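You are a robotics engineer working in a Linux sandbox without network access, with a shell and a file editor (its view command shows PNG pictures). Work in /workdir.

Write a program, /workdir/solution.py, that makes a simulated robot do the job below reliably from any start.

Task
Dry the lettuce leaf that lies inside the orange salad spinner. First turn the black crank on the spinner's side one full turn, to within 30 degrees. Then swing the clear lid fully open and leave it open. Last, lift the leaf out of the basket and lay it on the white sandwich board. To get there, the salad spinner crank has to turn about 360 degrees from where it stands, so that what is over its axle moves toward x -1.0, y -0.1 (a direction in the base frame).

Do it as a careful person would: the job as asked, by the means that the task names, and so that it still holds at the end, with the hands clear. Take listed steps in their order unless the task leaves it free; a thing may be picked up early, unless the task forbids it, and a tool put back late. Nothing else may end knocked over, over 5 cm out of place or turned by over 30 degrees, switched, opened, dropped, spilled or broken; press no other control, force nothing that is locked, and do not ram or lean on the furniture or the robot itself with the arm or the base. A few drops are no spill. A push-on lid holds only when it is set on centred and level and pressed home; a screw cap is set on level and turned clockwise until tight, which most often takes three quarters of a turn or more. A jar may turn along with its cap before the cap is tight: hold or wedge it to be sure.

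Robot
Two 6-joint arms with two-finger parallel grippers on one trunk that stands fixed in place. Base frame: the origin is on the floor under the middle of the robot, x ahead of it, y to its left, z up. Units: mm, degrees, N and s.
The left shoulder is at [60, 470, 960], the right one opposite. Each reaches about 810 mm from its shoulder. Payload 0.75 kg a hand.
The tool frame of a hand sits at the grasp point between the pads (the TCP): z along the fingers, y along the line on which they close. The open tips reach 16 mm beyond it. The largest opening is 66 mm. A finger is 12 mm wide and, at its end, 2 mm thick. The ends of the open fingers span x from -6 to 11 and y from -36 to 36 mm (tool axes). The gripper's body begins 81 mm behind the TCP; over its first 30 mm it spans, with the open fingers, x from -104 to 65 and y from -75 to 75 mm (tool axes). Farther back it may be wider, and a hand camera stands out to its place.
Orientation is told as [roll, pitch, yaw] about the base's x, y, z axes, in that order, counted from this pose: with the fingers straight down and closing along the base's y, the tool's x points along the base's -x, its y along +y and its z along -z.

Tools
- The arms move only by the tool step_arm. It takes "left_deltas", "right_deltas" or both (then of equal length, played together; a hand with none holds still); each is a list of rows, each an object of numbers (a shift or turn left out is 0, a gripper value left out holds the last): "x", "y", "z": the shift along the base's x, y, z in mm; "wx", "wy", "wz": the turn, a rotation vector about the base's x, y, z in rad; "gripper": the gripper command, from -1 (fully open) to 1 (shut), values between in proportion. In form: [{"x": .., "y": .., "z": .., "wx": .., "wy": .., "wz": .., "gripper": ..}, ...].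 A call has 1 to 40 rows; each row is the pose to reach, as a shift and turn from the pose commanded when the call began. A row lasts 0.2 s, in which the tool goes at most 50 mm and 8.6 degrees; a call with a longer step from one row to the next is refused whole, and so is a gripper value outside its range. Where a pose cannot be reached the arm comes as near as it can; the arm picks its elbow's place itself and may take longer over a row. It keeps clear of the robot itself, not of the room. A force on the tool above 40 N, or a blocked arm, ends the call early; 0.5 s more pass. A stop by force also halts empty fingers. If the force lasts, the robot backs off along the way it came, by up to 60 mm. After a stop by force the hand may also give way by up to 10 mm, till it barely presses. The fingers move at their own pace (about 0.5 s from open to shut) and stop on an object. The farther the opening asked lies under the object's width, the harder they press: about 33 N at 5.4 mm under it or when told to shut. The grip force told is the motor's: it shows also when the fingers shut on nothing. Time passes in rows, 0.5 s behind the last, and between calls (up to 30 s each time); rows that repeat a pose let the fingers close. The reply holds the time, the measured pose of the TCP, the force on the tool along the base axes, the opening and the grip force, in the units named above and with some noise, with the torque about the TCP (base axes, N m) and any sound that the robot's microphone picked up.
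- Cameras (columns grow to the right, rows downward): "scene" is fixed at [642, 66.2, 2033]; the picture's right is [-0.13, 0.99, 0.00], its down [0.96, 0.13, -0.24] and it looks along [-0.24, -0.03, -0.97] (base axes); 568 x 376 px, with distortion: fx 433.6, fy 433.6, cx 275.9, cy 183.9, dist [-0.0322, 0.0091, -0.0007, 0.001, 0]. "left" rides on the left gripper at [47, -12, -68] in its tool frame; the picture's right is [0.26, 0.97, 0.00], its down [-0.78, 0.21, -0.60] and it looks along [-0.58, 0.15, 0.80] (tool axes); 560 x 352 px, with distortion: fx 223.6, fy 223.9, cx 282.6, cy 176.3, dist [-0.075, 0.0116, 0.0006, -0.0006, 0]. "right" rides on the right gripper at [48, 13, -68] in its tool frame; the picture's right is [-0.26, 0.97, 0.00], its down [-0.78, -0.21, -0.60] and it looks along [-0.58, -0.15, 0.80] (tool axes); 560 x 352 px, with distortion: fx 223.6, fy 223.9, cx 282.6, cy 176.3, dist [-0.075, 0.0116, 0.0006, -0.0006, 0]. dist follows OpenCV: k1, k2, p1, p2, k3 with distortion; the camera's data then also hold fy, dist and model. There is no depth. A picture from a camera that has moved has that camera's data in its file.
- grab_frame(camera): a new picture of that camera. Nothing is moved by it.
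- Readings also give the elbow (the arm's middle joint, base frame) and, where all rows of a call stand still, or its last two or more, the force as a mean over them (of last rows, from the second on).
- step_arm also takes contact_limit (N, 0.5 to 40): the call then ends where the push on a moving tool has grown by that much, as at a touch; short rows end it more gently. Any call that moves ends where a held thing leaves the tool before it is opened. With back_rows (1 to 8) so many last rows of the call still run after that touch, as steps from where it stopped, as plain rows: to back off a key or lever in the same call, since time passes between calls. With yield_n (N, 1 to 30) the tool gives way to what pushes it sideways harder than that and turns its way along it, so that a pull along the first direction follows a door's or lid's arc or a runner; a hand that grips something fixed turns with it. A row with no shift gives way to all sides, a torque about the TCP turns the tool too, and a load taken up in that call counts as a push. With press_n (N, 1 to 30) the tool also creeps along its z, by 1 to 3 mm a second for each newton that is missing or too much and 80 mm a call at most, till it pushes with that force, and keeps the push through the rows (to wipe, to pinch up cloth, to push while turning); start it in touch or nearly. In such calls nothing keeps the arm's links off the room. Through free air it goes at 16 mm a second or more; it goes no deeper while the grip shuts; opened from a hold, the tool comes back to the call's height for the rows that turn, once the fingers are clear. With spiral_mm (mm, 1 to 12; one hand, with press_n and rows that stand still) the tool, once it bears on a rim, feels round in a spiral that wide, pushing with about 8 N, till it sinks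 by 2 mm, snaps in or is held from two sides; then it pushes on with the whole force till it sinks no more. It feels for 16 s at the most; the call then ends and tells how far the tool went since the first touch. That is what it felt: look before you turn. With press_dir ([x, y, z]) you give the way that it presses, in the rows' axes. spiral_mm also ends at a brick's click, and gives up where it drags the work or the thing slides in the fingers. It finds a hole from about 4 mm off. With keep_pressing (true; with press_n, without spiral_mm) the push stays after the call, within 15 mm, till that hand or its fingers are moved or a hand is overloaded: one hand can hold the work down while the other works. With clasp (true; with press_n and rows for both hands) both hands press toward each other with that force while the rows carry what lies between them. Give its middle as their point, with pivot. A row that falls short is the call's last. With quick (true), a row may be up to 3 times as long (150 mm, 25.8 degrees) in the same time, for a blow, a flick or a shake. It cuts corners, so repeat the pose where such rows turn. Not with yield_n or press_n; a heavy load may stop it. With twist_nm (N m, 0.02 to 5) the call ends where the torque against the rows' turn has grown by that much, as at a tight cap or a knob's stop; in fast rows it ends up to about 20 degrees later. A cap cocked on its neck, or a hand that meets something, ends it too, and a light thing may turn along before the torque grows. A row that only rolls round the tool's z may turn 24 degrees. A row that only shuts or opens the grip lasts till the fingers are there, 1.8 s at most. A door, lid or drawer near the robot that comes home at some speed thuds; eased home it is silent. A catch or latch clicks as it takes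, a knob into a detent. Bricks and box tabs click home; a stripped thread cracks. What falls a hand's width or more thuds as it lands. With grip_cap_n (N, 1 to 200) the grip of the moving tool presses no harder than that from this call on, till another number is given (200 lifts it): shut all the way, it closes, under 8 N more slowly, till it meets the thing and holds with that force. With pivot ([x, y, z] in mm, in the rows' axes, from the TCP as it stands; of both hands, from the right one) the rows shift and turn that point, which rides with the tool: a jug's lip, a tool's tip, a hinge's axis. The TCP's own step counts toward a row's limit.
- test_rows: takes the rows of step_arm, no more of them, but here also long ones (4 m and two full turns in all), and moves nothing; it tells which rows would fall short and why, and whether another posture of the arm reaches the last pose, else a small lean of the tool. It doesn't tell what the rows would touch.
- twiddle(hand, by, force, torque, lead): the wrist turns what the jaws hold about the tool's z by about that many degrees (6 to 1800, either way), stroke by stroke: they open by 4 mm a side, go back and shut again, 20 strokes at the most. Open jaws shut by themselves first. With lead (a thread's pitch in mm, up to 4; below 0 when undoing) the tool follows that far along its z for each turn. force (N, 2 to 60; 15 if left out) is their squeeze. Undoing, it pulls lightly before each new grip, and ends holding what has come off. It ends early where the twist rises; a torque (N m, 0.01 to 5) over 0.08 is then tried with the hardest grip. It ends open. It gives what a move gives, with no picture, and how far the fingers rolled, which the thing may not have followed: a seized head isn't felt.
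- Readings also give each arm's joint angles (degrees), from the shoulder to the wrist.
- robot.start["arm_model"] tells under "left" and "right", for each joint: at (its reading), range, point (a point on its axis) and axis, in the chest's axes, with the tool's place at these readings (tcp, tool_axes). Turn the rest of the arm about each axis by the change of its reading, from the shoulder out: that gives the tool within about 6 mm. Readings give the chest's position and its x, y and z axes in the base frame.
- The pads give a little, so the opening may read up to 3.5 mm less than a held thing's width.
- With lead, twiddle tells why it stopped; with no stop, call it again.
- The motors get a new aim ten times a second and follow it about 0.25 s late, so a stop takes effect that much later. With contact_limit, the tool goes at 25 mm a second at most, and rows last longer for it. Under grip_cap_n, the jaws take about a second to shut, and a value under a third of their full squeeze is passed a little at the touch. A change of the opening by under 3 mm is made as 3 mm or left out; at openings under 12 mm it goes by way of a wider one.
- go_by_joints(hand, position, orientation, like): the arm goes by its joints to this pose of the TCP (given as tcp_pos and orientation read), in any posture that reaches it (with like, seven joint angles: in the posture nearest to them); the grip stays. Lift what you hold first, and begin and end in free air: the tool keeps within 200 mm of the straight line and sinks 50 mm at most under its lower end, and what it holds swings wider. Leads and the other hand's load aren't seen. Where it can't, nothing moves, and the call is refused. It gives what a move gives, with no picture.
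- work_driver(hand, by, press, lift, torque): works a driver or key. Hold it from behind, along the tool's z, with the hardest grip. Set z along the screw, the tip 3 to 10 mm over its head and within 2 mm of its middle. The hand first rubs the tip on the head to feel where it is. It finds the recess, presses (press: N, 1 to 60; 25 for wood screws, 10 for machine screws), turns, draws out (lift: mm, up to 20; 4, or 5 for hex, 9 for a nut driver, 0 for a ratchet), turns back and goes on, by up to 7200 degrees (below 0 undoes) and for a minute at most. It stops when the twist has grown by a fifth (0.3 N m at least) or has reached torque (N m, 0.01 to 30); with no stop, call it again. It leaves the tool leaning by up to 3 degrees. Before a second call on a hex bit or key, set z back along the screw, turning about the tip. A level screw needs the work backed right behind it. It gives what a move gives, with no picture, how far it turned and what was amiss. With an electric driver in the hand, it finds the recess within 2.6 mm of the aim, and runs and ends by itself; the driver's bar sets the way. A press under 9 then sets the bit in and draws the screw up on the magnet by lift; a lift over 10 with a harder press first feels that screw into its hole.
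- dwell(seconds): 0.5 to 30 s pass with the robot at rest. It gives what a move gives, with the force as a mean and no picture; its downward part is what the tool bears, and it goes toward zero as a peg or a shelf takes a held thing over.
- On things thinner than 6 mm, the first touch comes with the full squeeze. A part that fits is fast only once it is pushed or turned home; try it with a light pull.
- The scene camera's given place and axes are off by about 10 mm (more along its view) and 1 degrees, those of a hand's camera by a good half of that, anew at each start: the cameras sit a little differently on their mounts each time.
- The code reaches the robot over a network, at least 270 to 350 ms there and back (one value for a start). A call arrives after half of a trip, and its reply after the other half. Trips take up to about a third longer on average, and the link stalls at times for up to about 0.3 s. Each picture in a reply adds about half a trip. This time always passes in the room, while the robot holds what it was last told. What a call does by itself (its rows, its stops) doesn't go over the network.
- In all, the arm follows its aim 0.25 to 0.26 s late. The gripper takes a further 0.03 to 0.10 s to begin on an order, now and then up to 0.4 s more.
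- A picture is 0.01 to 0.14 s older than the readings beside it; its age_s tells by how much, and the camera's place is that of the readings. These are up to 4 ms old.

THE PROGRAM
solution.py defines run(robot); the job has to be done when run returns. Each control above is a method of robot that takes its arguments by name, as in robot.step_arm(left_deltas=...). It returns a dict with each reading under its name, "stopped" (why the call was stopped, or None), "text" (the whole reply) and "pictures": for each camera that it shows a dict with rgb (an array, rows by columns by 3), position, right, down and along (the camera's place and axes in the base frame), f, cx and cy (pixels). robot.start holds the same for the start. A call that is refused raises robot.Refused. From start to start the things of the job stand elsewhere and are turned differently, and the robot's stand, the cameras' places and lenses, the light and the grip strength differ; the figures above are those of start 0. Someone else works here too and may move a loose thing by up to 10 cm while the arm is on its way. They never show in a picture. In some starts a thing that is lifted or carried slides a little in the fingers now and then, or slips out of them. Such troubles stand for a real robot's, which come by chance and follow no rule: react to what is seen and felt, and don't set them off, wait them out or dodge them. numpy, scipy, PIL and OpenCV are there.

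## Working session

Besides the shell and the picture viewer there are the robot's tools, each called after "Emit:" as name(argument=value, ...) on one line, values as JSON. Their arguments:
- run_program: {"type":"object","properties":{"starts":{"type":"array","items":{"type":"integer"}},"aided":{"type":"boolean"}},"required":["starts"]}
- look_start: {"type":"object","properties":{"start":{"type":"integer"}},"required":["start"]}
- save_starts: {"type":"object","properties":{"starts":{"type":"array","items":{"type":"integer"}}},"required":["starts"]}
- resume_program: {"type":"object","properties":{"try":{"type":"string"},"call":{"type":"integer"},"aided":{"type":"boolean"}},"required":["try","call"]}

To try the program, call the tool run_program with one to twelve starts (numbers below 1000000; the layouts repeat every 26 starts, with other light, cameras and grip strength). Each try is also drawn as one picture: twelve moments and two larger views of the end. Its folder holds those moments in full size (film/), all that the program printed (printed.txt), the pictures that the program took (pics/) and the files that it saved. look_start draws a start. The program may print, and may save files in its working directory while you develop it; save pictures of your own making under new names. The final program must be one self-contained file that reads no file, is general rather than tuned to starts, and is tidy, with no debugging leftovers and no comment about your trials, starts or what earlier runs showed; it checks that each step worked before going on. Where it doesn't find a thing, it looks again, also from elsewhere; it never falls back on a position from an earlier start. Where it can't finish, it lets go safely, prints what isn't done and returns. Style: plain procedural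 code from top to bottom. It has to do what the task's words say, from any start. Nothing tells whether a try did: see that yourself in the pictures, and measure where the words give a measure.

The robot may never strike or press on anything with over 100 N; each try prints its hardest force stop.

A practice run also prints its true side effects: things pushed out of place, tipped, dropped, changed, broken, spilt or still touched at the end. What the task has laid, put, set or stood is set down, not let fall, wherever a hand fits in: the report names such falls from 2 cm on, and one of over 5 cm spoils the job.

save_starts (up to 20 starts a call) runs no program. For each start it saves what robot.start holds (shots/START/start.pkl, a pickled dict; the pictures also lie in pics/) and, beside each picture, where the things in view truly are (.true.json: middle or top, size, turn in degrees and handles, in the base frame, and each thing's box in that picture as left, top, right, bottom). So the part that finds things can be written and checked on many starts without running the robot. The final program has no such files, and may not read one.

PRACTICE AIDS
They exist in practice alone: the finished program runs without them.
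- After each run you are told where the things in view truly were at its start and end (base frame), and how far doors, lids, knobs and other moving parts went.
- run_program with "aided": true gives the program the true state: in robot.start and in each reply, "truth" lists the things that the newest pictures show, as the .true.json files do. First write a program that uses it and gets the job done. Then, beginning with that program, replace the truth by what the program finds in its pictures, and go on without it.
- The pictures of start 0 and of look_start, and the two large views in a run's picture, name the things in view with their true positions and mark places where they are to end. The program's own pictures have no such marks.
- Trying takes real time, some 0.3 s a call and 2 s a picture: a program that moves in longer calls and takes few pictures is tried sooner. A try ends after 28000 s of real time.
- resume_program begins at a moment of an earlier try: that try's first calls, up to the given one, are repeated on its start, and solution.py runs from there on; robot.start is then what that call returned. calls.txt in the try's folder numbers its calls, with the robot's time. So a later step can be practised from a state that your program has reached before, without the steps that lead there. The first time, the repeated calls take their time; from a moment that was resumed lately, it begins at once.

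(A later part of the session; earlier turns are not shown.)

```bash
cd /workdir && wc -l src/*.py dev/*.py && cat src/a_head.py src/b_clear.py src/c_move.py
```

```text
   180 src/a_head.py
    79 src/b_clear.py
   146 src/c_move.py
   276 src/d_see.py
   288 src/e_find.py
    87 src/f_crank.py
   143 src/g_lid.py
   249 src/h_leaf.py
    36 src/i_run.py
   123 dev/base.py
    26 dev/collect.py
   272 dev/d_see_param.py
    19 dev/e1.py
    33 dev/e2.py
    33 dev/e3.py
    13 dev/e4.py
    23 dev/e5.py
    13 dev/e6.py
    22 dev/e7.py
    23 dev/e8.py
    13 dev/full.py
    68 dev/log.py
     8 dev/t1.py
    21 dev/t2.py
  2194 total
"""Crank the salad spinner once, swing its lid open and lay the lettuce leaf on the board.

Lengths are mm and angles degrees. The spinner's own frame has its origin under the middle of
the bowl, x toward the lid's hinge, y away from the crank and z up. Outlines of the spinner,
the leaf, the board and the fingers are fitted to the pictures, and a Kalman filter keeps
their places together with the errors of the cameras and of the arms' readings.
"""
import cv2
import numpy as np
from scipy.spatial import ConvexHull
from scipy.spatial.transform import Rotation

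HANDS = ("left", "right")
SHOULDER = {"left": np.array([60.0, 470, 960]), "right": np.array([60.0, -470, 960])}
UPPER_ARM, FOREARM, HAND_LENGTH = np.array([60.0, 0, 300]), 300.0, 199.8
JOINT_LOW = np.array([-120.0, -70, 36, -166, 14, -168])
JOINT_HIGH = np.array([120.0, 67, 164, 166, 121, 168])
DOWN = np.diag([-1.0, 1, -1])
OPEN = 66.0
GENTLE, FIRM = 3.5, 10.0

TABLE_HEIGHT = 750.0
BOWL_RADIUS, BOWL_TOP, LID_TOP = 151.0, 175.0, 184.0
BASKET_RADIUS, BASKET_FLOOR = 113.0, 23.0
HINGE = np.array([160.0, 0, 183])
KNOB_X, LID_OPEN = -100.0, 100.0
AXLE = np.array([0.0, -180, 133])
CRANK_RADIUS = 65.0
BOARD_HALF, BOARD_TOP = np.array([190.0, 130]), 11.0
LEAF_HALF = np.array([50.0, 30, 7])

# What the filter estimates, and how far each number may be off before any picture.
SPREAD = {
    "spinner": [1, 1, 20, 1],
    "crank": [10],
    "lid": [0.1],
    "leaf": [1, 1, 1, 1],
    "board": [1, 1, 0.5, 1],
    "scene": [7, 7, 20, 0.8, 0.8, 0.8],
    **{hand + " joints": [1.1, 0.5, 0.5, 2.8, 1.8, 2.4] for hand in HANDS},
    **{hand + " base": [5, 3, 3] for hand in HANDS},
    **{hand + " play": [1.2, 1.2, 1.2, 0.35, 0.35, 0.35] for hand in HANDS},
    **{hand + " mount": [3.5, 3.5, 11, 0.45, 0.45, 0.45] for hand in HANDS},
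}
ENDS = np.cumsum([len(spread) for spread in SPREAD.values()])
AT = {name: slice(end - len(SPREAD[name]), end) for name, end in zip(SPREAD, ENDS)}


# ---------------------------------------------------------------- geometry and kinematics

def turn(axis, degrees):
    """Rotation matrices about the x, y or z axis."""
    angle = np.radians(np.asarray(degrees, float))
    k = "xyz".index(axis)
    i, j = (k + 1) % 3, (k + 2) % 3
    R = np.zeros(angle.shape + (3, 3))
    R[..., k, k] = 1
    R[..., i, i] = R[..., j, j] = np.cos(angle)
    R[..., j, i] = np.sin(angle)
    R[..., i, j] = -np.sin(angle)
    return R


def from_vector(degrees):
    return Rotation.from_rotvec(degrees, degrees=True).as_matrix()


def to_vector(R):
    return Rotation.from_matrix(R).as_rotvec(degrees=True)


def flip(R):
    return np.swapaxes(R, -1, -2)


def apply(R, v):
    return (R @ np.asarray(v, float)[..., None])[..., 0]


def length(v):
    return np.linalg.norm(v, axis=-1)


def unit(v):
    return v / np.maximum(length(v), 1e-9)[..., None]


def arm_chain(hand, q):
    """Elbow, wrist, TCP and tool axes at the joint angles q."""
    upper = turn("z", q[..., 0]) @ turn("y", q[..., 1])
    fore = upper @ turn("y", q[..., 2])
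    R = fore @ turn("z", q[..., 3]) @ turn("y", q[..., 4]) @ turn("z", q[..., 5])
    elbow = SHOULDER[hand] + upper @ UPPER_ARM
    wrist = elbow + FOREARM * fore[..., 2]
    return elbow, wrist, wrist + HAND_LENGTH * R[..., 2], R


def arm_joints(hand, p, R):
    """Joint angles for a tool pose; beyond reach the elbow's angle runs out of its range."""
    wrist = p - HAND_LENGTH * R[..., 2] - SHOULDER[hand]
    out = np.hypot(wrist[..., 0], wrist[..., 1])
    span, upper = np.maximum(length(wrist), 1), length(UPPER_ARM)
    crook = np.arctan2(UPPER_ARM[0], UPPER_ARM[2])
    rise = np.arccos(np.clip((upper**2 + span**2 - FOREARM**2) / (2 * upper * span), -1, 1))
    bend = np.arccos(np.clip((span**2 - upper**2 - FOREARM**2) / (2 * upper * FOREARM), -1, 1))
    q1 = np.degrees(np.arctan2(wrist[..., 1], wrist[..., 0]))
    q2 = np.degrees(np.arctan2(out, wrist[..., 2]) - rise - crook)
    q3 = np.degrees(bend + crook) - np.maximum(span - upper - FOREARM, 0)
    M = flip(turn("z", q1) @ turn("y", q2 + q3)) @ R
    q4 = np.degrees(np.arctan2(M[..., 1, 2], M[..., 0, 2]))
    q5 = np.degrees(np.arccos(np.clip(M[..., 2, 2], -1, 1)))
    q6 = np.degrees(np.arctan2(M[..., 2, 1], -M[..., 2, 0]))
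    return np.stack([q1, q2, q3, q4, q5, q6], -1)


def joint_room(q):
    return np.minimum(q - JOINT_LOW, JOINT_HIGH - q).min(-1)


def tool_pose(x, hand, q):
    """Where the tool truly is, by the estimate x, when its joints read q."""
    p, R = arm_chain(hand, q + x[AT[hand + " joints"]])[2:]
    play = x[AT[hand + " play"]]
    return p + x[AT[hand + " base"]] + play[:3], R @ from_vector(play[3:])


def joints_for(job, hand, p, R):
    """The joint readings at which the tool truly stands at a pose in the spinner's frame."""
    x = job["x"]
    origin, axes = pose_of(x)
    play = x[AT[hand + " play"]]
    place = origin + apply(axes, p) - x[AT[hand + " base"]] - play[:3]
    return arm_joints(hand, place, axes @ R @ from_vector(-play[3:])) - x[AT[hand + " joints"]]


def pose_at(job, hand, q):
    """The tool's pose in the spinner's frame when its joints read q."""
    origin, axes = pose_of(job["x"])
    p, R = tool_pose(job["x"], hand, q)
    return (p - origin) @ axes, axes.T @ R


def pose_of(x, thing="spinner"):
    place = x[AT[thing]]
    return place[:3], turn("z", place[3])


def between(start, end, step=20.0, swing=4.0):
    """Poses along the straight way from one pose to another, without the first."""
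    (p0, R0), (p1, R1) = start, end
    w = to_vector(R1 @ R0.T)
    count = int(np.ceil(max(length(p1 - p0) / step, length(w) / swing, 1)))
    share = np.arange(1, count + 1)[:, None] / count
    return p0 + share * (p1 - p0), from_vector(share * w) @ R0


def aimed(heading, pitch, roll):
    """Tool axes that point along a heading, tipped down by pitch; at roll 0 they close level."""
    return turn("z", heading) @ turn("y", 90 + np.asarray(pitch)) @ turn("z", roll)


def fingertip(finger, opening):
    """The tip of the finger on the tool's +y (1) or -y (-1) side, in the tool's frame."""
    return np.multiply.outer(opening, [0, finger / 2, 0]) + [3.6, finger, 16]


def with_lid(angle, p):
    return HINGE + apply(turn("y", angle), p - HINGE)


def rings(*levels, x=0.0):
    """Points on level circles, each given as (radius, z)."""
    angles = np.linspace(0, 2 * np.pi, 36, endpoint=False)
    return np.array([(x + r * np.cos(a), r * np.sin(a), z) for r, z in levels for a in angles])


def block(xs, ys, zs):
    return np.array([(x, y, z) for x in xs for y in ys for z in zs], float)


# ---------------------------------------------------------------- clearance

# A finger's cross-sections: tool z, its span in x, and its span outward from the pad.
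FINGER_SECTIONS = [(16, -1, 9, 0, 2), (8, -4, 10, 0, 5), (0, -7, 12, 1, 9), (-10, -10, 14, 1, 13),
                   (-22, -15, 17, 2, 18), (-35, -21, 22, 3, 23), (-50, -26, 29, 5, 27),
                   (-66, -24, 24, 4, 28)]
# Balls (x, y, z, radius) that cover the rail, both cameras, the motor and the wrist.
HAND_BALLS = np.array(
    [(x, y, -88, 12) for x in (-11, 11) for y in (-65, -44, -22, 0, 22, 44, 65)]
    + [(50, y, -80, 15) for y in (-13, 13)] + [(28, 0, -86, 13)]
    + [(x, y, z, 16) for x, z in ((-102, -108), (-80, -118)) for y in (-10, 10)]
    + [(-50, 0, -124, 20), (-14, 0, -115, 32), (0, 0, -150, 30), (0, 0, -175, 32)], float)


def arm_balls(job, hand, q, opening=OPEN):
    """Centres in the base frame, and radii, of balls that cover the arm, the hand and its load.

    The fingers and the load are points of radius 0.
    """
    fingers = [(x, side * (opening / 2 + y), z) for z, x0, x1, y0, y1 in FINGER_SECTIONS
               for x in (x0, x1) for y in (y0, y1) for side in (-1, 1)]
    points = np.vstack([fingers, job["load"][hand]])
    elbow, wrist = arm_chain(hand, q + job["x"][AT[hand + " joints"]])[:2]
    p, R = tool_pose(job["x"], hand, q)
    share = np.linspace(0, 1, 8)[:, None]
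    centres = np.concatenate([p[..., None, :] + np.vstack([points, HAND_BALLS[:, :3]]) @ flip(R),
                              wrist[..., None, :] + share * (elbow - wrist)[..., None, :]], -2)
    return centres, np.r_[np.zeros(len(points)), HAND_BALLS[:, 3], np.full(len(share), 38.0)]


def box_gap(*outside):
    """Signed distance to a box, from how far a point is outside it along each axis."""
    outside = np.array(outside)
    return np.sqrt((np.maximum(outside, 0) ** 2).sum(0)) + np.minimum(outside.max(0), 0)


def beyond(value, low, high):
    return np.maximum(low - value, value - high)


def gaps(P, crank, lid):
    """Distances from points in the spinner's frame to the table and to the spinner's parts."""
    x, y, z = np.moveaxis(P, -1, 0)
    cx, cy, cz = np.moveaxis((P - AXLE) @ turn("y", -crank), -1, 0)
    lx, ly, lz = np.moveaxis((P - HINGE) @ turn("y", lid) + HINGE, -1, 0)
    out = np.hypot(x, y)
    return {
        "table": z - BOARD_TOP,
        "things on the table": box_gap(z - 55, -100 - y, BOWL_RADIUS - out),
        "bowl": box_gap(beyond(out, BASKET_RADIUS, BOWL_RADIUS), z - BOWL_TOP),
        "floor": box_gap(out - BOWL_RADIUS, z - BASKET_FLOOR),
        "hinge": box_gap(beyond(x, 145, 175), abs(y) - 25, z - 188),
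        "gearbox": box_gap(abs(x) - 24, beyond(y, -173, -142), z - 161),
        "arm": box_gap(abs(cx) - 8, beyond(cy, -8, 2), beyond(cz, -10, 77)),
        "handle": box_gap(np.hypot(cx, cz - CRANK_RADIUS) - 12, beyond(cy, -77, -7)),
        "lid": box_gap(np.hypot(lx, ly) - BOWL_RADIUS, beyond(lz, BOWL_TOP, LID_TOP)),
        "knob": box_gap(np.hypot(lx - KNOB_X, ly) - 18, beyond(lz, LID_TOP, 218)),
    }


def clearance(job, hand, q, ignore=(), crank=None, lid=None, opening=OPEN):
    """The least distance of the arm and hand from everything else, for each row of q.

    Only the fingers may come near the parts named in ignore.
    """
    x = job["x"]
    crank = x[AT["crank"]][0] if crank is None else crank
    lid = x[AT["lid"]][0] if lid is None else lid
    P, radius = arm_balls(job, hand, q, opening)
    origin, axes = pose_of(x)
    from_shoulder = P - SHOULDER[hand]
    own_base = box_gap(length(from_shoulder[..., :2]) - 75, from_shoulder[..., 2] - 60)
    own_deck = box_gap(P[..., 0] - 175, abs(P[..., 1]) - 590, P[..., 2] - 845)
    least = np.minimum(own_base, own_deck)
    for name, gap in gaps((P - origin) @ axes, crank, lid).items():
        least = np.minimum(least, np.where(radius > 0, gap, np.inf) if name in ignore else gap)
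    return (least - radius).min(-1)


# ---------------------------------------------------------------- moving

def read_joints(job, hand):
    reply = job["reply"]
    R = Rotation.from_euler("xyz", reply[hand + "_orientation"], degrees=True).as_matrix()
    return arm_joints(hand, np.array(reply[hand + "_tcp_pos"], float), R @ DOWN)


def read_pose(job, hand):
    return pose_at(job, hand, read_joints(job, hand))


def dead_band(q):
    """How far each joint sags from its command, and how far friction lets it trail."""
    upper, fore = np.sin(np.radians([q[1] + 11.3, q[1] + q[2]]))
    tool = arm_chain("left", np.r_[0, q[1:]])[3][0, 2]
    shoulder_load = 0.6 * upper + 0.3 * fore + 0.1 * tool
    elbow_load = 0.75 * fore + 0.25 * tool
    return (np.array([0, 2 * shoulder_load, 0.7 * elbow_load, 0, 0, 0]),
            np.array([0.15, 0.5 + abs(shoulder_load), 0.45, 0.15, 0.3, 0.15]))


def send(job, hand, commands, opening=None, **options):
    """Command joint angles row by row, as tool poses. False if the arm stopped on the way."""
    poses, last = [], job["command"][hand]
    for q, width in zip(commands, np.broadcast_to(opening, len(commands))):
        pose = arm_chain(hand, q)[2:]
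        poses += [(p, R, width) for p, R in zip(*between(last, pose, 48, 8.3))]
        last = pose
    for first in range(0, len(poses), 40):
        p0, R0 = job["command"][hand]
        rows = []
        for p, R, width in poses[first:first + 40]:
            numbers = np.r_[p - p0, np.radians(to_vector(R @ R0.T))].tolist()
            rows.append(dict(zip(("x", "y", "z", "wx", "wy", "wz"), numbers)))
            if width is not None:
                rows[-1]["gripper"] = float(1 - 2 * width / OPEN)
        reply = job["reply"] = job["robot"].step_arm(**{hand + "_deltas": rows}, **options)
        if reply["stopped"] or "out of reach" in reply["text"]:
            job["command"][hand] = arm_chain(hand, read_joints(job, hand))[2:]
            return False
        job["command"][hand] = (p, R)
    return True


def follow(job, hand, path, opening=None, **options):
    """Lead the joints along a path, commanding each ahead by its sag and friction."""
    at = read_joints(job, hand)
    sag, friction = dead_band(at)
    lead = np.clip((arm_joints(hand, *job["command"][hand]) - at + sag) / friction, -1, 1)
    commands = []
    for q in path:
        lead = np.clip(lead + (q - at) / 0.06, -1, 1)
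        sag, friction = dead_band(q)
        commands.append(q - sag + lead * friction)
        at = q
    return send(job, hand, commands, opening, **options)


def joint_path(corners):
    pace = np.array([3.5, 3.5, 4.5, 7, 7, 8])
    legs = [np.linspace(a, b, int((abs(b - a) / pace).max()) + 2)[1:]
            for a, b in zip(corners, corners[1:])]
    return np.vstack(legs)


def plan_way(job, hand, goal, wanted=30.0):
    """A short joint path to goal that keeps clear of everything, or None."""
    start = read_joints(job, hand)
    ends = np.array([start, goal])
    end_gaps, end_places = clearance(job, hand, ends), arm_chain(hand, ends)[2]
    random = np.random.default_rng(0)
    scatter = np.array([12, 18, 22, 25, 25, 25])
    routes = [ends]
    for k in range(400):
        share = np.sort(random.uniform(0, 1, (1 + k % 2, 1)), 0)
        stops = start + share * (goal - start) + scatter * random.normal(size=(len(share), 6))
        routes.append(np.vstack([start, np.clip(stops, JOINT_LOW + 8, JOINT_HIGH - 4), goal]))
    routes.sort(key=lambda route: length(np.diff(route, axis=0) / scatter).sum())
    for route in routes:
        path = joint_path(route)
        away = length(arm_chain(hand, path)[2][:, None] - end_places)
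        needed = np.minimum(wanted, (end_gaps - 2 + 0.25 * away).min(1))
        if (clearance(job, hand, path) >= needed).all():
            return path
    return None


def settle(job, hand, goal):
    """In free air, work off what is left between the joints' readings and their goal."""
    for _ in range(2):
        at = read_joints(job, hand)
        if length(arm_chain(hand, at)[2] - arm_chain(hand, goal)[2]) < 3:
            return
        command = arm_joints(hand, *job["command"][hand])
        job["command"][hand] = arm_chain(hand, command + np.clip(at - goal, -3, 3))[2:]
        follow(job, hand, [goal])


def travel(job, hand, goal):
    """Go to joint angles by a clear way; after a stop, plan again from there."""
    for _ in range(3):
        path = plan_way(job, hand, goal)
        if path is None:
            path = plan_way(job, hand, goal, 12.0)
        if path is None:
            return False
        if follow(job, hand, path):
            settle(job, hand, goal)
            return True
    return False


def glide(job, hand, p, R, step=12.0):
    """Go straight to a pose in the spinner's frame, by step mm a row."""
    path = joints_for(job, hand, *between(read_pose(job, hand), (p, R), step))
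    return joint_room(path).min() > -6 and follow(job, hand, path)


def set_grip(job, hand, opening, force=GENTLE):
    """Work the fingers with the arm at rest, and return the opening they came to."""
    rows = [{"gripper": 1 - 2 * opening / OPEN}]
    job["reply"] = job["robot"].step_arm(**{hand + "_deltas": rows}, grip_cap_n=force)
    return job["reply"][hand + "_opening"]


def release(job, hand):
    """Open the fingers fully. They skip small changes, so from nearly open they first close a bit."""
    missing = OPEN - job["reply"][hand + "_opening"]
    if 0.9 < missing < 4:
        set_grip(job, hand, OPEN - 8)
    if missing > 0.9:
        set_grip(job, hand, OPEN)
    job["load"][hand] = np.zeros((0, 3))


def park(job, hand):
    home = job["home"][hand]
    return abs(read_joints(job, hand) - home).max() < 5 or travel(job, hand, home)


def ease(q):
    """How far the joints are from their limits and the elbow from being stretched."""
    return np.minimum(joint_room(q), q[..., 2] - 48)
```

```bash
cd /workdir && cat src/d_see.py src/e_find.py
```

```text
# ---------------------------------------------------------------- outlines in pictures

ORANGE, DARK, GREEN, PALE = range(4)


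def solid(frame, tone, contrast, slack, points, above=-np.inf, open_top=False):
    """A convex part: its faces, and points along its edges with the two faces that meet there.

    It is told from its background by a step of about contrast in the given tone, and its shape
    is good to slack mm. With open_top, the near rim counts as its outline.
    """
    hull = ConvexHull(points)
    edges = []
    for face, corners in enumerate(hull.simplices):
        for k, other in enumerate(hull.neighbors[face]):
            first, second = hull.equations[[face, other], :3]
            if other > face and first @ second < 0.9999:
                a, b = hull.points[np.delete(corners, k)]
                count = int(length(b - a) / (2 * slack + 1)) + 1
                edges += [(a + (i + 0.5) / count * (b - a), unit(b - a), first, second)
                          for i in range(count)]
    edges = np.array(edges)
    return {"frame": frame, "tone": tone, "contrast": contrast, "slack": slack,
            "open_top": open_top, "edges": edges[edges[:, 0, 2] > above],
            "faces": np.unique(hull.equations.round(5), axis=0)}


BOWL_WALL = ((115, 0), (137.5, 40), (143.5, 100))
FINGER_END = np.vstack([block((-1.3, 8.6), (0.1, 1.8), (16,)),
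                        [(-12.2, 3, -16), (15, 1, -16), (15.1, 15.6, -16), (-7, 15.6, -16)]])
FINGER_ROOT = np.vstack([block((-12, 16), (2.5, 16), (-14,)), block((-28, 31), (4, 29), (-45, -70))])
LEAF_SHAPE = np.array([(55 * u, v * (36 - 19.5 * u**2), 12 * v**2 + 6.5 * u**2 - 5)
                       for u in np.linspace(-1, 1, 9) for v in np.linspace(-1, 1, 5)])
PARTS = {
    "bowl": solid("spinner", ORANGE, 0.15, 1.0, rings(*BOWL_WALL, (151.4, 180), (151.4, 184)), 45),
    "open bowl": solid("spinner", ORANGE, 0.3, 0.7, rings(*BOWL_WALL, (149, 174)), 45),
    "rim": solid("spinner", ORANGE, 0.35, 1.0, rings((146, 160), (151.4, 174.1)), 174, True),
    "knob": solid("lid", ORANGE, 0.35, 0.3, rings((17.7, 203.2), (17.7, 218.1), x=KNOB_X)),
    "stem": solid("lid", ORANGE, 0.35, 0.3, rings((7.8, 183), (7.8, 205), x=KNOB_X), 184),
    "hinge": solid("spinner", ORANGE, 0.35, 0.7, block((147, 175), (-24.5, 24.5), (103, 188))),
    "gearbox": solid("spinner", DARK, 0.5, 1.0, block((-23.7, 23.7), (-172.6, -142), (0, 160)), 10),
    "arm": solid("crank", DARK, 1, 1, block((-7, 7), (-7, 2), (-10, 77)), np.inf),
    "handle": solid("crank", DARK, 0.5, 0.4,
                    rings((11.5, -7), (11.5, -75), x=CRANK_RADIUS)[:, [1, 2, 0]]),
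    "leaf": solid("leaf", GREEN, 0.2, 1.0, LEAF_SHAPE),
    "board": solid("board", PALE, 0.06, 2.0, block((-190, 190), (-130, 130), (-1, 0))),
    "finger +": solid("finger +", DARK, 0.5, 0.2, FINGER_END, -12),
    "finger -": solid("finger -", DARK, 0.5, 0.2, FINGER_END * [1, -1, 1], -12),
    "root +": solid("finger +", DARK, 1, 1, FINGER_ROOT, np.inf),
    "root -": solid("finger -", DARK, 1, 1, FINGER_ROOT * [1, -1, 1], np.inf),
}
FINGERS = ("finger +", "finger -", "root +", "root -")
FITTINGS = ("knob", "stem", "hinge", "gearbox", "arm", "handle")


def spinner_parts(x):
    return FITTINGS + (("open bowl",) if x[AT["lid"]][0] > 3 else ("bowl", "rim"))


def picture_axes(picture):
    axes = np.array([picture["right"], picture["down"], picture["along"]], float)
    return Rotation.from_matrix(axes.T).as_matrix()


def make_view(job, camera, picture):
    rgb = cv2.GaussianBlur(np.asarray(picture["rgb"], np.float32), (0, 0), 0.6)
    red, green, blue = np.moveaxis(np.log(rgb + 12), -1, 0)
    tones = [red - blue, -np.log(np.minimum(rgb.max(-1), 160) + 25),
             green - (red + blue) / 2 - np.maximum(red - green, 0) * 2, (red + green + blue) / 3]
    view = {"camera": camera, "picture": picture, "rgb": rgb, "tones": tones, "slopes": {},
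            "arms": [arm_balls(job, hand, read_joints(job, hand))
                     for hand in HANDS if hand != camera]}
    if camera in HANDS:
        offset, axes = view["mount"] = job["mount"][camera]
        R = picture_axes(picture) @ axes.T
        view["joints"] = arm_joints(camera, np.array(picture["position"]) - R @ offset, R)
        view["opening"] = job["reply"][camera + "_opening"]
    return view


def frames(x, view):
    """The origin and axes of each moving frame, as the camera of this view has them."""
    origin, axes = pose_of(x)
    lid = x[AT["lid"]][0]
    poses = {"spinner": (np.zeros(3), np.eye(3)),
             "crank": (AXLE, turn("y", -x[AT["crank"]][0])),
             "lid": (with_lid(lid, np.zeros(3)), turn("y", lid)),
             "leaf": pose_of(x, "leaf"), "board": pose_of(x, "board")}
    poses = {name: (origin + axes @ p, axes @ R) for name, (p, R) in poses.items()}
    poses["base"] = (np.zeros(3), np.eye(3))
    camera = view["camera"]
    if camera in HANDS:
        p, R = tool_pose(x, camera, view["joints"])
        error = x[AT[camera + " mount"]]
        eye, sight = p + R @ view["mount"][0], R @ view["mount"][1]
        poses["finger +"] = (p + R[:, 1] * view["opening"] / 2, R)
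        poses["finger -"] = (p - R[:, 1] * view["opening"] / 2, R)
    else:
        error = x[AT["scene"]]
        eye, sight = np.array(view["picture"]["position"]), picture_axes(view["picture"])
    eye, sight = eye + sight @ error[:3], sight @ from_vector(error[3:])
    return {name: ((p - eye) @ sight, sight.T @ R) for name, (p, R) in poses.items()}


def to_pixels(picture, C):
    depth = np.maximum(C[..., 2], 0.4 * length(C[..., :2]))
    a, b = C[..., 0] / depth, C[..., 1] / depth
    k1, k2, p1, p2, k3 = picture.get("dist", np.zeros(5))
    r2 = a * a + b * b
    bulge = 1 + r2 * (k1 + r2 * (k2 + r2 * k3))
    u = a * bulge + 2 * p1 * a * b + p2 * (r2 + 2 * a * a)
    v = b * bulge + 2 * p2 * a * b + p1 * (r2 + 2 * b * b)
    return np.stack([picture["f"] * u + picture["cx"],
                     picture.get("fy", picture["f"]) * v + picture["cy"]], -1)


def in_picture(view, pixels, border=3):
    size = np.array(view["rgb"].shape[1::-1])
    return ((pixels > border) & (pixels < size - 1 - border)).all(-1)


def hidden(C, part, pose):
    """Which points, given in the camera's frame, lie in or behind a part."""
    normals = part["faces"][:, :3] @ pose[1].T
    at_eye = part["faces"][:, 3] - normals @ pose[0] - 1.0
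    rate = C @ normals.T
    crossing = -at_eye / np.where(abs(rate) > 1e-9, rate, 1e-9)
    return np.where(rate < 0, crossing, 0).max(1) < np.where(rate >= 0, crossing, 1).min(1)


def outline(x, view, names):
    """The visible outline points of the named parts, a few pixels apart."""
    poses, picture = frames(x, view), view["picture"]
    blockers = set(names) | set(FINGERS if view["camera"] in HANDS else ())
    pieces = []
    for name in names:
        part = PARTS[name]
        origin, axes = poses[part["frame"]]
        point, along, first, second = np.moveaxis(part["edges"], 1, 0)
        facing = [(((point + origin @ axes) * normal).sum(1) < 0)
                  & ~(part["open_top"] & (normal[:, 2] > 0.99)) for normal in (first, second)]
        onward = (second - first) * np.where(facing[0], 1, -1)[:, None]
        C = origin + point @ axes.T
        pixels = to_pixels(picture, C)
        kept = np.flatnonzero((facing[0] != facing[1]) & in_picture(view, pixels))
        kept = kept[np.unique((pixels[kept] // 4) @ [1, 1000], return_index=True)[1]]
        for other in blockers - {name, "rim", {"rim": "bowl", "leaf": "open bowl"}.get(name)}:
            kept = kept[~hidden(C[kept], PARTS[other], poses[PARTS[other]["frame"]])]
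        for centres, radii in view["arms"]:
            centres = poses["base"][0] + centres @ poses["base"][1].T
            ahead = np.clip(unit(C[kept]) @ centres.T, 0, length(C[kept])[:, None])
            aside = length(ahead[..., None] * unit(C[kept])[:, None] - centres)
            kept = kept[(aside > radii + 12).all(1)]
        kept = kept[::len(kept) // 70 + 1]
        front = np.where(facing[0][:, None], first, second)[kept]
        onward = unit(onward[kept] - front * (onward[kept] * front).sum(1, keepdims=True))
        tangent, outward = (to_pixels(picture, C[kept] + 0.05 * step @ axes.T) - pixels[kept]
                            for step in (along[kept], onward))
        normal = unit(tangent[:, ::-1] * [1, -1])
        normal *= np.where((normal * outward).sum(1, keepdims=True) < 0, -1, 1)
        piece = {key: np.full(len(kept), part[key]) for key in ("frame", "tone", "contrast")}
        piece.update(name=np.full(len(kept), name), point=point[kept], normal=normal,
                     count=np.full(len(kept), len(kept)),
                     slack=part["slack"] * picture["f"] / C[kept, 2])
        pieces.append(piece)
    return {key: np.concatenate([piece[key] for piece in pieces]) for key in pieces[0]}


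def project(x, view, points):
    C = np.zeros_like(points["point"])
    for frame, (origin, axes) in frames(x, view).items():
        own = points["frame"] == frame
        C[own] = origin + points["point"][own] @ axes.T
    return to_pixels(view["picture"], C)


def linearise(x, view, points):
    """The points' pixels, and how they move with each number of the estimate."""
    pixels = project(x, view, points)
    J = np.zeros(pixels.shape + (len(x),))
    for name, place in AT.items():
        if name.startswith(view["camera"]) or not name.startswith(HANDS + ("scene",)):
            for k in range(place.start, place.stop):
                J[..., k] = (project(x + 0.01 * np.eye(len(x))[k], view, points) - pixels) / 0.01
    return pixels, J


def sample(image, pixels):
    pixels = np.asarray(pixels, np.float32)
    return cv2.remap(image, pixels[..., 0], pixels[..., 1], cv2.INTER_LINEAR)


def edge_score(view, points, pixels, blur):
    """From 0 to 1, how well the picture shows each point's edge at each of its trial pixels."""
    score = np.zeros(pixels.shape[:2], np.float32)
    for tone in np.unique(points["tone"]):
        if (tone, blur) not in view["slopes"]:
            smooth = cv2.GaussianBlur(view["tones"][tone], (0, 0), blur)
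            view["slopes"][tone, blur] = np.dstack(np.gradient(smooth)[::-1]) * 2.5 * (blur + 0.6)
        own = points["tone"] == tone
        slope = sample(view["slopes"][tone, blur], pixels[own])
        normal = points["normal"][own, None].astype(np.float32)
        step = -slope[..., 0] * normal[..., 0] - slope[..., 1] * normal[..., 1]
        step = np.maximum(step, 0)
        aligned = step**2 / (slope[..., 0]**2 + slope[..., 1]**2 + 1e-9)
        score[own] = aligned**2 * step / np.hypot(step, points["contrast"][own, None])
    return score


def search(x, P, view, names, seed):
    """Try many estimates within the spread P, and narrow in on those that suit the picture."""
    points = outline(x, view, names)
    if len(points["name"]) < 8:
        return x
    pixels, J = linearise(x, view, points)
    root = np.linalg.cholesky(P)
    sizes, ways = np.linalg.svd(J.reshape(-1, len(x)) @ root, full_matrices=False)[1:]
    ways = root @ ways[:10].T
    reach = sizes[0] / np.sqrt(len(pixels))
    random = np.random.default_rng(seed)
    trials = random.normal(size=(2500, 10)) * random.uniform(0.4, 1.6, (2500, 1))
    trials[0] = 0
    for blur in (8, 6, 4, 4, 3, 2, 2):
        if blur > max(0.7 * reach, 2):
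            continue
        moved = pixels[:, None] + np.swapaxes(J @ ways @ trials.T, 1, 2)
        merit = 6 / np.sqrt(points["count"] + 20) @ edge_score(view, points, moved, blur)
        best = trials[np.argsort(0.5 * (trials**2).sum(1) - merit)[:25]]
        mates = random.integers(0, 25, (3, 700))
        trials = np.vstack([best, best[mates[0] // 2] + 0.45 * (best[mates[1]] - best[mates[2]])])
    return x + ways @ trials[0]


def nearest_edges(view, points, pixels, width):
    """How far along its normal each point's edge lies, and how clear it is."""
    steps = np.arange(-2 * width, 2 * width + 0.1, 0.5)
    normal = points["normal"][:, None]
    score = edge_score(view, points, pixels[:, None] + steps[:, None] * normal, 1)
    peak = np.zeros(score.shape, bool)
    peak[:, 1:-1] = (score[:, 1:-1] >= score[:, :-2]) & (score[:, 1:-1] > score[:, 2:])
    pick = (score**2 * peak / (1 + (steps / width)**2)).argmax(1)
    across = steps[pick, None] + np.arange(-2.5, 2.6, 0.5)
    colour = sample(view["rgb"], pixels[:, None] + across[..., None] * normal)
    jump = colour[:, :1] - colour[:, -1:]
    inside = np.clip(((colour - colour[:, -1:]) * jump).sum(2) / ((jump**2).sum(2) + 1), 0, 1)
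    return steps[pick] + 0.5 * (inside - 0.5).sum(1), (score * peak)[np.arange(len(pick)), pick]


def refine(prior, P, x, view, names):
    """Iterated Kalman update from the start x: the estimate, its spread and how well it fits.

    A part's fit is the number of its outline points that lie on an edge, and of all in view.
    """
    knowledge = np.linalg.inv(P)
    for width in (4, 3, 2, 1.5):
        points = outline(x, view, names)
        if len(points["name"]) < 8:
            return {"x": prior, "P": P, "fits": dict.fromkeys(names, np.zeros(2)), "merit": -1e6}
        pixels, J = linearise(x, view, points)
        miss, clear = nearest_edges(view, points, pixels, width)
        H = (J * points["normal"][..., None]).sum(1)
        noise = 0.4**2 + points["slack"]**2
        step = np.zeros_like(x)
        for _ in range(4):
            rest = (miss - H @ step)**2 / (noise + (0.4 * width)**2)
            weight = clear**2 / (noise * (1 + points["count"] / 8) * (1 + rest / 2)**2)
            total = knowledge + (H.T * weight) @ H
            step = np.linalg.solve(total, (H.T * weight) @ miss + knowledge @ (prior - x))
        x = x + step
    good = (clear > 0.35) & (rest < 3)
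    fits = {name: np.array([good[points["name"] == name].sum(), (points["name"] == name).sum()])
            for name in names}
    merit = (sum(6 * found / np.sqrt(seen + 20) for found, seen in fits.values())
             - 0.5 * (x - prior) @ knowledge @ (x - prior))
    P = np.linalg.inv(total)
    return {"x": x, "P": (P + P.T) / 2, "fits": fits, "merit": merit}
# ---------------------------------------------------------------- finding things

def loosened(P, name, spread):
    """The covariance P with more doubt about one thing."""
    P = P.copy()
    P[AT[name], AT[name]] += np.diag(np.square(spread))
    return P


def renewed(P, name, spread):
    """The covariance P with all that it knew about one thing replaced."""
    P = P.copy()
    P[AT[name]] = P[:, AT[name]] = 0
    return loosened(P, name, spread)


def guessed(x, name, value):
    x = x.copy()
    x[AT[name]] = value
    return x


def doubt(job, name, spread):
    job["P"] = loosened(job["P"], name, spread)


def assume(job, name, value, spread):
    job["x"], job["P"] = guessed(job["x"], name, value), renewed(job["P"], name, spread)


def fit(x, P, view, names, searches=2):
    """The best of a direct fit and some searches."""
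    starts = [x] + [search(x, P, view, names, seed) for seed in range(searches)]
    return max((refine(x, P, start, view, names) for start in starts), key=lambda r: r["merit"])


def share(result, *names):
    """The share of these parts' outline that a fit has found in the picture."""
    good, seen = sum(result["fits"][name] for name in names)
    return good / (seen + 3)


def accept(job, result):
    job["x"], job["P"] = result["x"], result["P"]


def take_view(job, camera):
    """A new picture. The farther a hand has moved since its last, the less is known of its play."""
    view = make_view(job, camera, job["robot"].grab_frame(camera=camera)["pictures"][camera])
    if camera in HANDS:
        play = camera + " play"
        kept = np.exp(-length(view["joints"] - job["last look"][camera]) / 60)
        job["last look"][camera] = view["joints"]
        job["x"][AT[play]] *= kept
        job["P"][AT[play]] *= kept
        job["P"][:, AT[play]] *= kept
        doubt(job, play, np.sqrt(1 - kept**2) * np.array(SPREAD[play]))
    return view


def calibrate_cameras(job):
    """Fit each hand camera's mount to its fingers, in the mean of pictures from several poses."""
    wrist_turns = ((-35, 60), (-65, -30), (-20, -70), (-50, 120), (-80, 40), (0, 90), (-40, -120))
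    for hand in HANDS:
        release(job, hand)
        pictures = [job["robot"].start["pictures"][hand]["rgb"]]
        for wrist_turn in wrist_turns:
            goal = job["home"][hand] + np.r_[0, 0, 0, 0, wrist_turn]
            follow(job, hand, joint_path([read_joints(job, hand), goal]))
            picture = job["robot"].grab_frame(camera=hand)["pictures"][hand]
            pictures.append(picture["rgb"])
            view = make_view(job, hand, dict(picture, rgb=np.mean(pictures, 0)))
            result = fit(job["x"], job["P"], view, FINGERS, 4)
            found = min(share(result, "finger +"), share(result, "finger -"))
            if found > 0.86 and len(pictures) > 2:
                break
        if not park(job, hand) or found < 0.7:
            return False
        accept(job, result)
    return True


def track(job, view, extra=()):
    """Update the estimate from a view and return the fit; None if the spinner was not seen."""
    names = spinner_parts(job["x"]) + extra
    result = fit(job["x"], loosened(job["P"], "spinner", [0.5, 0.5, 0, 0.15]), view, names)
    if share(result, *names) < 0.7:
        moved = fit(job["x"], loosened(job["P"], "spinner", [25, 25, 0, 8]), view, names, 3)
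        if moved["merit"] > result["merit"] + 12 and share(moved, *names) > 0.6:
            result = moved
    if share(result, *names) < 0.5 and view["camera"] == "scene":
        result = find_spinner(job, view) or result
    if share(result, *names) < 0.42:
        return None
    accept(job, result)
    return result


def look(job, hand, extra=()):
    """Track with the scene camera and then with a hand's, and return the hand's fit."""
    track(job, take_view(job, "scene"))
    return track(job, take_view(job, hand), extra)


def points_at(x, view, frame, pixels, height):
    """Where the rays through some pixels meet a level plane of a frame."""
    picture = view["picture"]
    lens = np.array([[picture["f"], 0, picture["cx"]],
                     [0, picture.get("fy", picture["f"]), picture["cy"]], [0, 0, 1]])
    flat = cv2.undistortPoints(np.array(pixels, float)[:, None], lens,
                               np.array(picture.get("dist", np.zeros(5)), float))[:, 0]
    origin, axes = frames(x, view)[frame]
    eye, rays = -origin @ axes, np.c_[flat, np.ones(len(flat))] @ axes
    return eye + rays * (height - eye[2]) / np.minimum(rays[:, 2:], -1e-3)


def flat_scores(x, view, frame, places, edge, outward, part):
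    """The signed contrast at each point of a level outline, for many places (x, y, z, turn)."""
    origin, axes = frames(x, view)[frame]
    R = flip(turn("z", places[:, 3]))
    on, off = (to_pixels(view["picture"], origin + (places[:, None, :3] + points @ R) @ axes.T)
               for points in (edge, edge + outward))
    smooth = cv2.GaussianBlur(view["tones"][PARTS[part]["tone"]], (0, 0), 1.0)
    step = 2.5 * unit(off - on)
    jump = sample(smooth, on - step) - sample(smooth, on + step)
    return np.where(in_picture(view, on), jump / np.hypot(jump, PARTS[part]["contrast"]), 0.2)


def best_places(places, scores, count, apart):
    chosen = []
    for _ in range(count):
        chosen.append(places[scores.argmax()])
        scores = np.where(length(places - chosen[-1]) < apart, -np.inf, scores)
    return chosen


def best_guesses(guesses, view, names, count):
    """The estimates whose outlines lie nearest to edges in the picture."""
    merits = []
    for x in guesses:
        points = outline(x, view, names)
        score = edge_score(view, points, project(x, view, points)[:, None], 3)[:, 0]
        merits.append((score / np.sqrt(points["count"] + 20)).sum())
    return [guesses[k] for k in np.argsort(merits)[-count:]]


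def find_spinner(job, view):
    """Search a whole picture for the bowl's round top, then for its turn: a fit, or None."""
    x, names = job["x"], spinner_parts(job["x"])
    rows, columns = view["rgb"].shape[:2]
    grid = np.mgrid[0:columns:3, 0:rows:3].reshape(2, -1).T
    tops = points_at(x, view, "base", grid[::len(grid) // 32000 + 1], pose_of(x)[0][2] + LID_TOP)
    places = np.c_[tops - [0, 0, LID_TOP], np.zeros(len(tops))][length(tops[:, :2]) < 1300]
    if not len(places):
        return None
    rim, within = (abs(flat_scores(x, view, "base", places, rings((radius, LID_TOP)),
                                   rings((1, 0)), "bowl")) for radius in (BOWL_RADIUS, 60))
    P = loosened(job["P"], "spinner", [15, 15, 0, 6])
    results = []
    for place in best_places(places, (rim - 0.6 * within).mean(1), 5, 40):
        turned = [guessed(x, "spinner", place + [0, 0, 0, a]) for a in range(-180, 180, 8)]
        results += [fit(guess, P, view, names, 1) for guess in best_guesses(turned, view, names, 2)]
    result = max(results, key=lambda r: sum(share(r, name) for name in names))
    found = share(result, *names) > 0.55 and share(result, *FITTINGS) > 0.45
    return result if found else None


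def find_board(job, view):
    """Search the table beside the crank for the board's rectangle."""
    x = job["x"]
    places = np.mgrid[-200:251:9, -480:-230:9, 0:1, -27:28:3].reshape(4, -1).T
    places = places + [0, 0, BOARD_TOP, 0]
    steps = np.linspace(-0.85, 0.85, 14)
    edge = np.vstack([block(steps, (-1, 1), (0,)), block((-1, 1), steps, (0,))])
    scores = flat_scores(x, view, "spinner", places, edge * [*BOARD_HALF, 0], np.trunc(edge),
                         "board")
    P = loosened(job["P"], "board", [8, 8, 0, 3])
    results = [fit(guessed(x, "board", place), P, view, spinner_parts(x) + ("board",), 1)
               for place in best_places(places, scores.mean(1), 6, 15) + [x[AT["board"]]]]
    result = max(results, key=lambda r: share(r, "board"))
    if share(result, "board") < 0.6:
        return False
    assume(job, "board", result["x"][AT["board"]], SPREAD["board"])
    return True


def board_margin(x, points, ends=0):
    """How far inside the board's edge points of the spinner's frame lie."""
    origin, axes = pose_of(x, "board")
    return (BOARD_HALF - [ends, 0] - abs((points - origin) @ axes)[..., :2]).min(-1)


def leaf_corners(leaf):
    return leaf[..., None, :3] + block(*np.outer(LEAF_HALF, [-1, 1])) @ flip(turn("z", leaf[..., 3]))


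def leaf_margin(x, leaf):
    """How far a leaf lies inside the part of the board that is clear of its handle ends."""
    return board_margin(x, leaf_corners(leaf), 25).min(-1)


def ground(x, point):
    """The height of what lies under a point: the basket's floor, the board or the table."""
    if length(point[:2]) < BASKET_RADIUS:
        return BASKET_FLOOR
    return BOARD_TOP if board_margin(x, point) > 0 else 0.0


def cover_green(x, view, mask, near):
    """The place and turn, near a point, at which the leaf's shape covers the most green."""
    grid = np.moveaxis(np.mgrid[-105:106:3, -105:106:3, 9:10][..., 0], 0, -1)
    origin, axes = frames(x, view)["spinner"]
    pixels = to_pixels(view["picture"], origin + (near + grid) @ axes.T)
    from_above = np.where(in_picture(view, pixels), sample(mask, pixels) - 0.35, 0)
    covered = []
    for angle in range(0, 180, 10):
        along, across, _ = np.moveaxis(grid @ turn("z", angle), -1, 0)
        shape = (abs(along) < 55) & (abs(across) < 36 - 19.5 * (along / 55)**2)
        covered.append(cv2.filter2D(from_above, -1, 1.0 * shape, borderType=cv2.BORDER_CONSTANT))
    k, i, j = np.unravel_index(np.argmax(covered), np.shape(covered))
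    before = x[AT["leaf"]][3]
    return np.r_[near[:2] + grid[i, j, :2], near[2], before + (10 * k - before + 90) % 180 - 90]


def find_leaf(job, view):
    """Fit the leaf's outline to each green patch near the spinner, and keep the best."""
    x = job["x"]
    green = cv2.GaussianBlur(view["tones"][GREEN], (0, 0), 1.0)
    mask = (green > np.median(green).clip(0, 0.15) + 0.25).astype(np.uint8)
    mask = cv2.morphologyEx(mask, cv2.MORPH_CLOSE, np.ones((5, 5)))
    stats, middles = cv2.connectedComponentsWithStats(mask)[2:]
    P = renewed(job["P"], "leaf", [6, 6, 1, 8])
    results = []
    for k in 1 + np.argsort(-stats[1:, cv2.CC_STAT_AREA])[:6]:
        for height in (BASKET_FLOOR, BOARD_TOP, 0):
            near = points_at(x, view, "spinner", middles[[k]], height + LEAF_HALF[2])[0]
            if stats[k, cv2.CC_STAT_AREA] > 40 and length(near) < 700:
                place = cover_green(x, view, mask, near)
                if ground(x, place[:3]) == height:
                    results.append(fit(guessed(x, "leaf", place), P, view, ("leaf",)))
    results = [result for result in results if share(result, "leaf") > 0.5]
    if results:
        accept(job, max(results, key=lambda r: r["merit"]))
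    return bool(results)


def overlook(job, hand, target, distance, steep=50, seed=0):
    """Park the other hand, and bring this one's camera to look down on a target."""
    random = np.random.default_rng(seed)
    R = aimed(*random.uniform([-180, 20, -180], [180, 90, 180], (8000, 3)).T)
    offset, axes = job["mount"][hand]
    sight = R @ axes @ unit(np.array([0, -0.3, 1]))
    q = joints_for(job, hand, target - distance * sight - R @ offset, R)
    q = q[(ease(q) > 8) & (-sight[:, 2] > np.sin(np.radians(steep)))]
    q = q[np.argsort(length(q - read_joints(job, hand)))[:200]]
    q = q[clearance(job, hand, q) > 45]
    other = HANDS[hand == "left"]
    return len(q) > 0 and park(job, other) and travel(job, hand, q[0])


def survey(job, hand):
    """Have a hand's camera find the spinner from above, from other places if need be."""
    for seed, (distance, steep) in enumerate(((300, 50), (260, 65), (340, 35))):
        if overlook(job, hand, np.array([-20, -70, LID_TOP]), distance, steep, seed):
            track(job, take_view(job, "scene"))
            view = take_view(job, hand)
            result = track(job, view) or find_spinner(job, view)
            if result:
                accept(job, result)
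                job["hand"] = hand
                return True
    return False


def locate_spinner(job):
    """Find the spinner for the first time: in the scene, or else with the hands' cameras."""
    for camera, swing in (("scene", 0), ("scene", 0), ("left", -35), ("right", 35),
                          ("left", 30), ("right", -30)):
        if swing:
            follow(job, camera, joint_path([read_joints(job, camera),
                                            job["home"][camera] + [swing, 0, -20, 0, 0, 0]]))
        result = find_spinner(job, take_view(job, camera))
        if result:
            accept(job, result)
            return True
    return False
```

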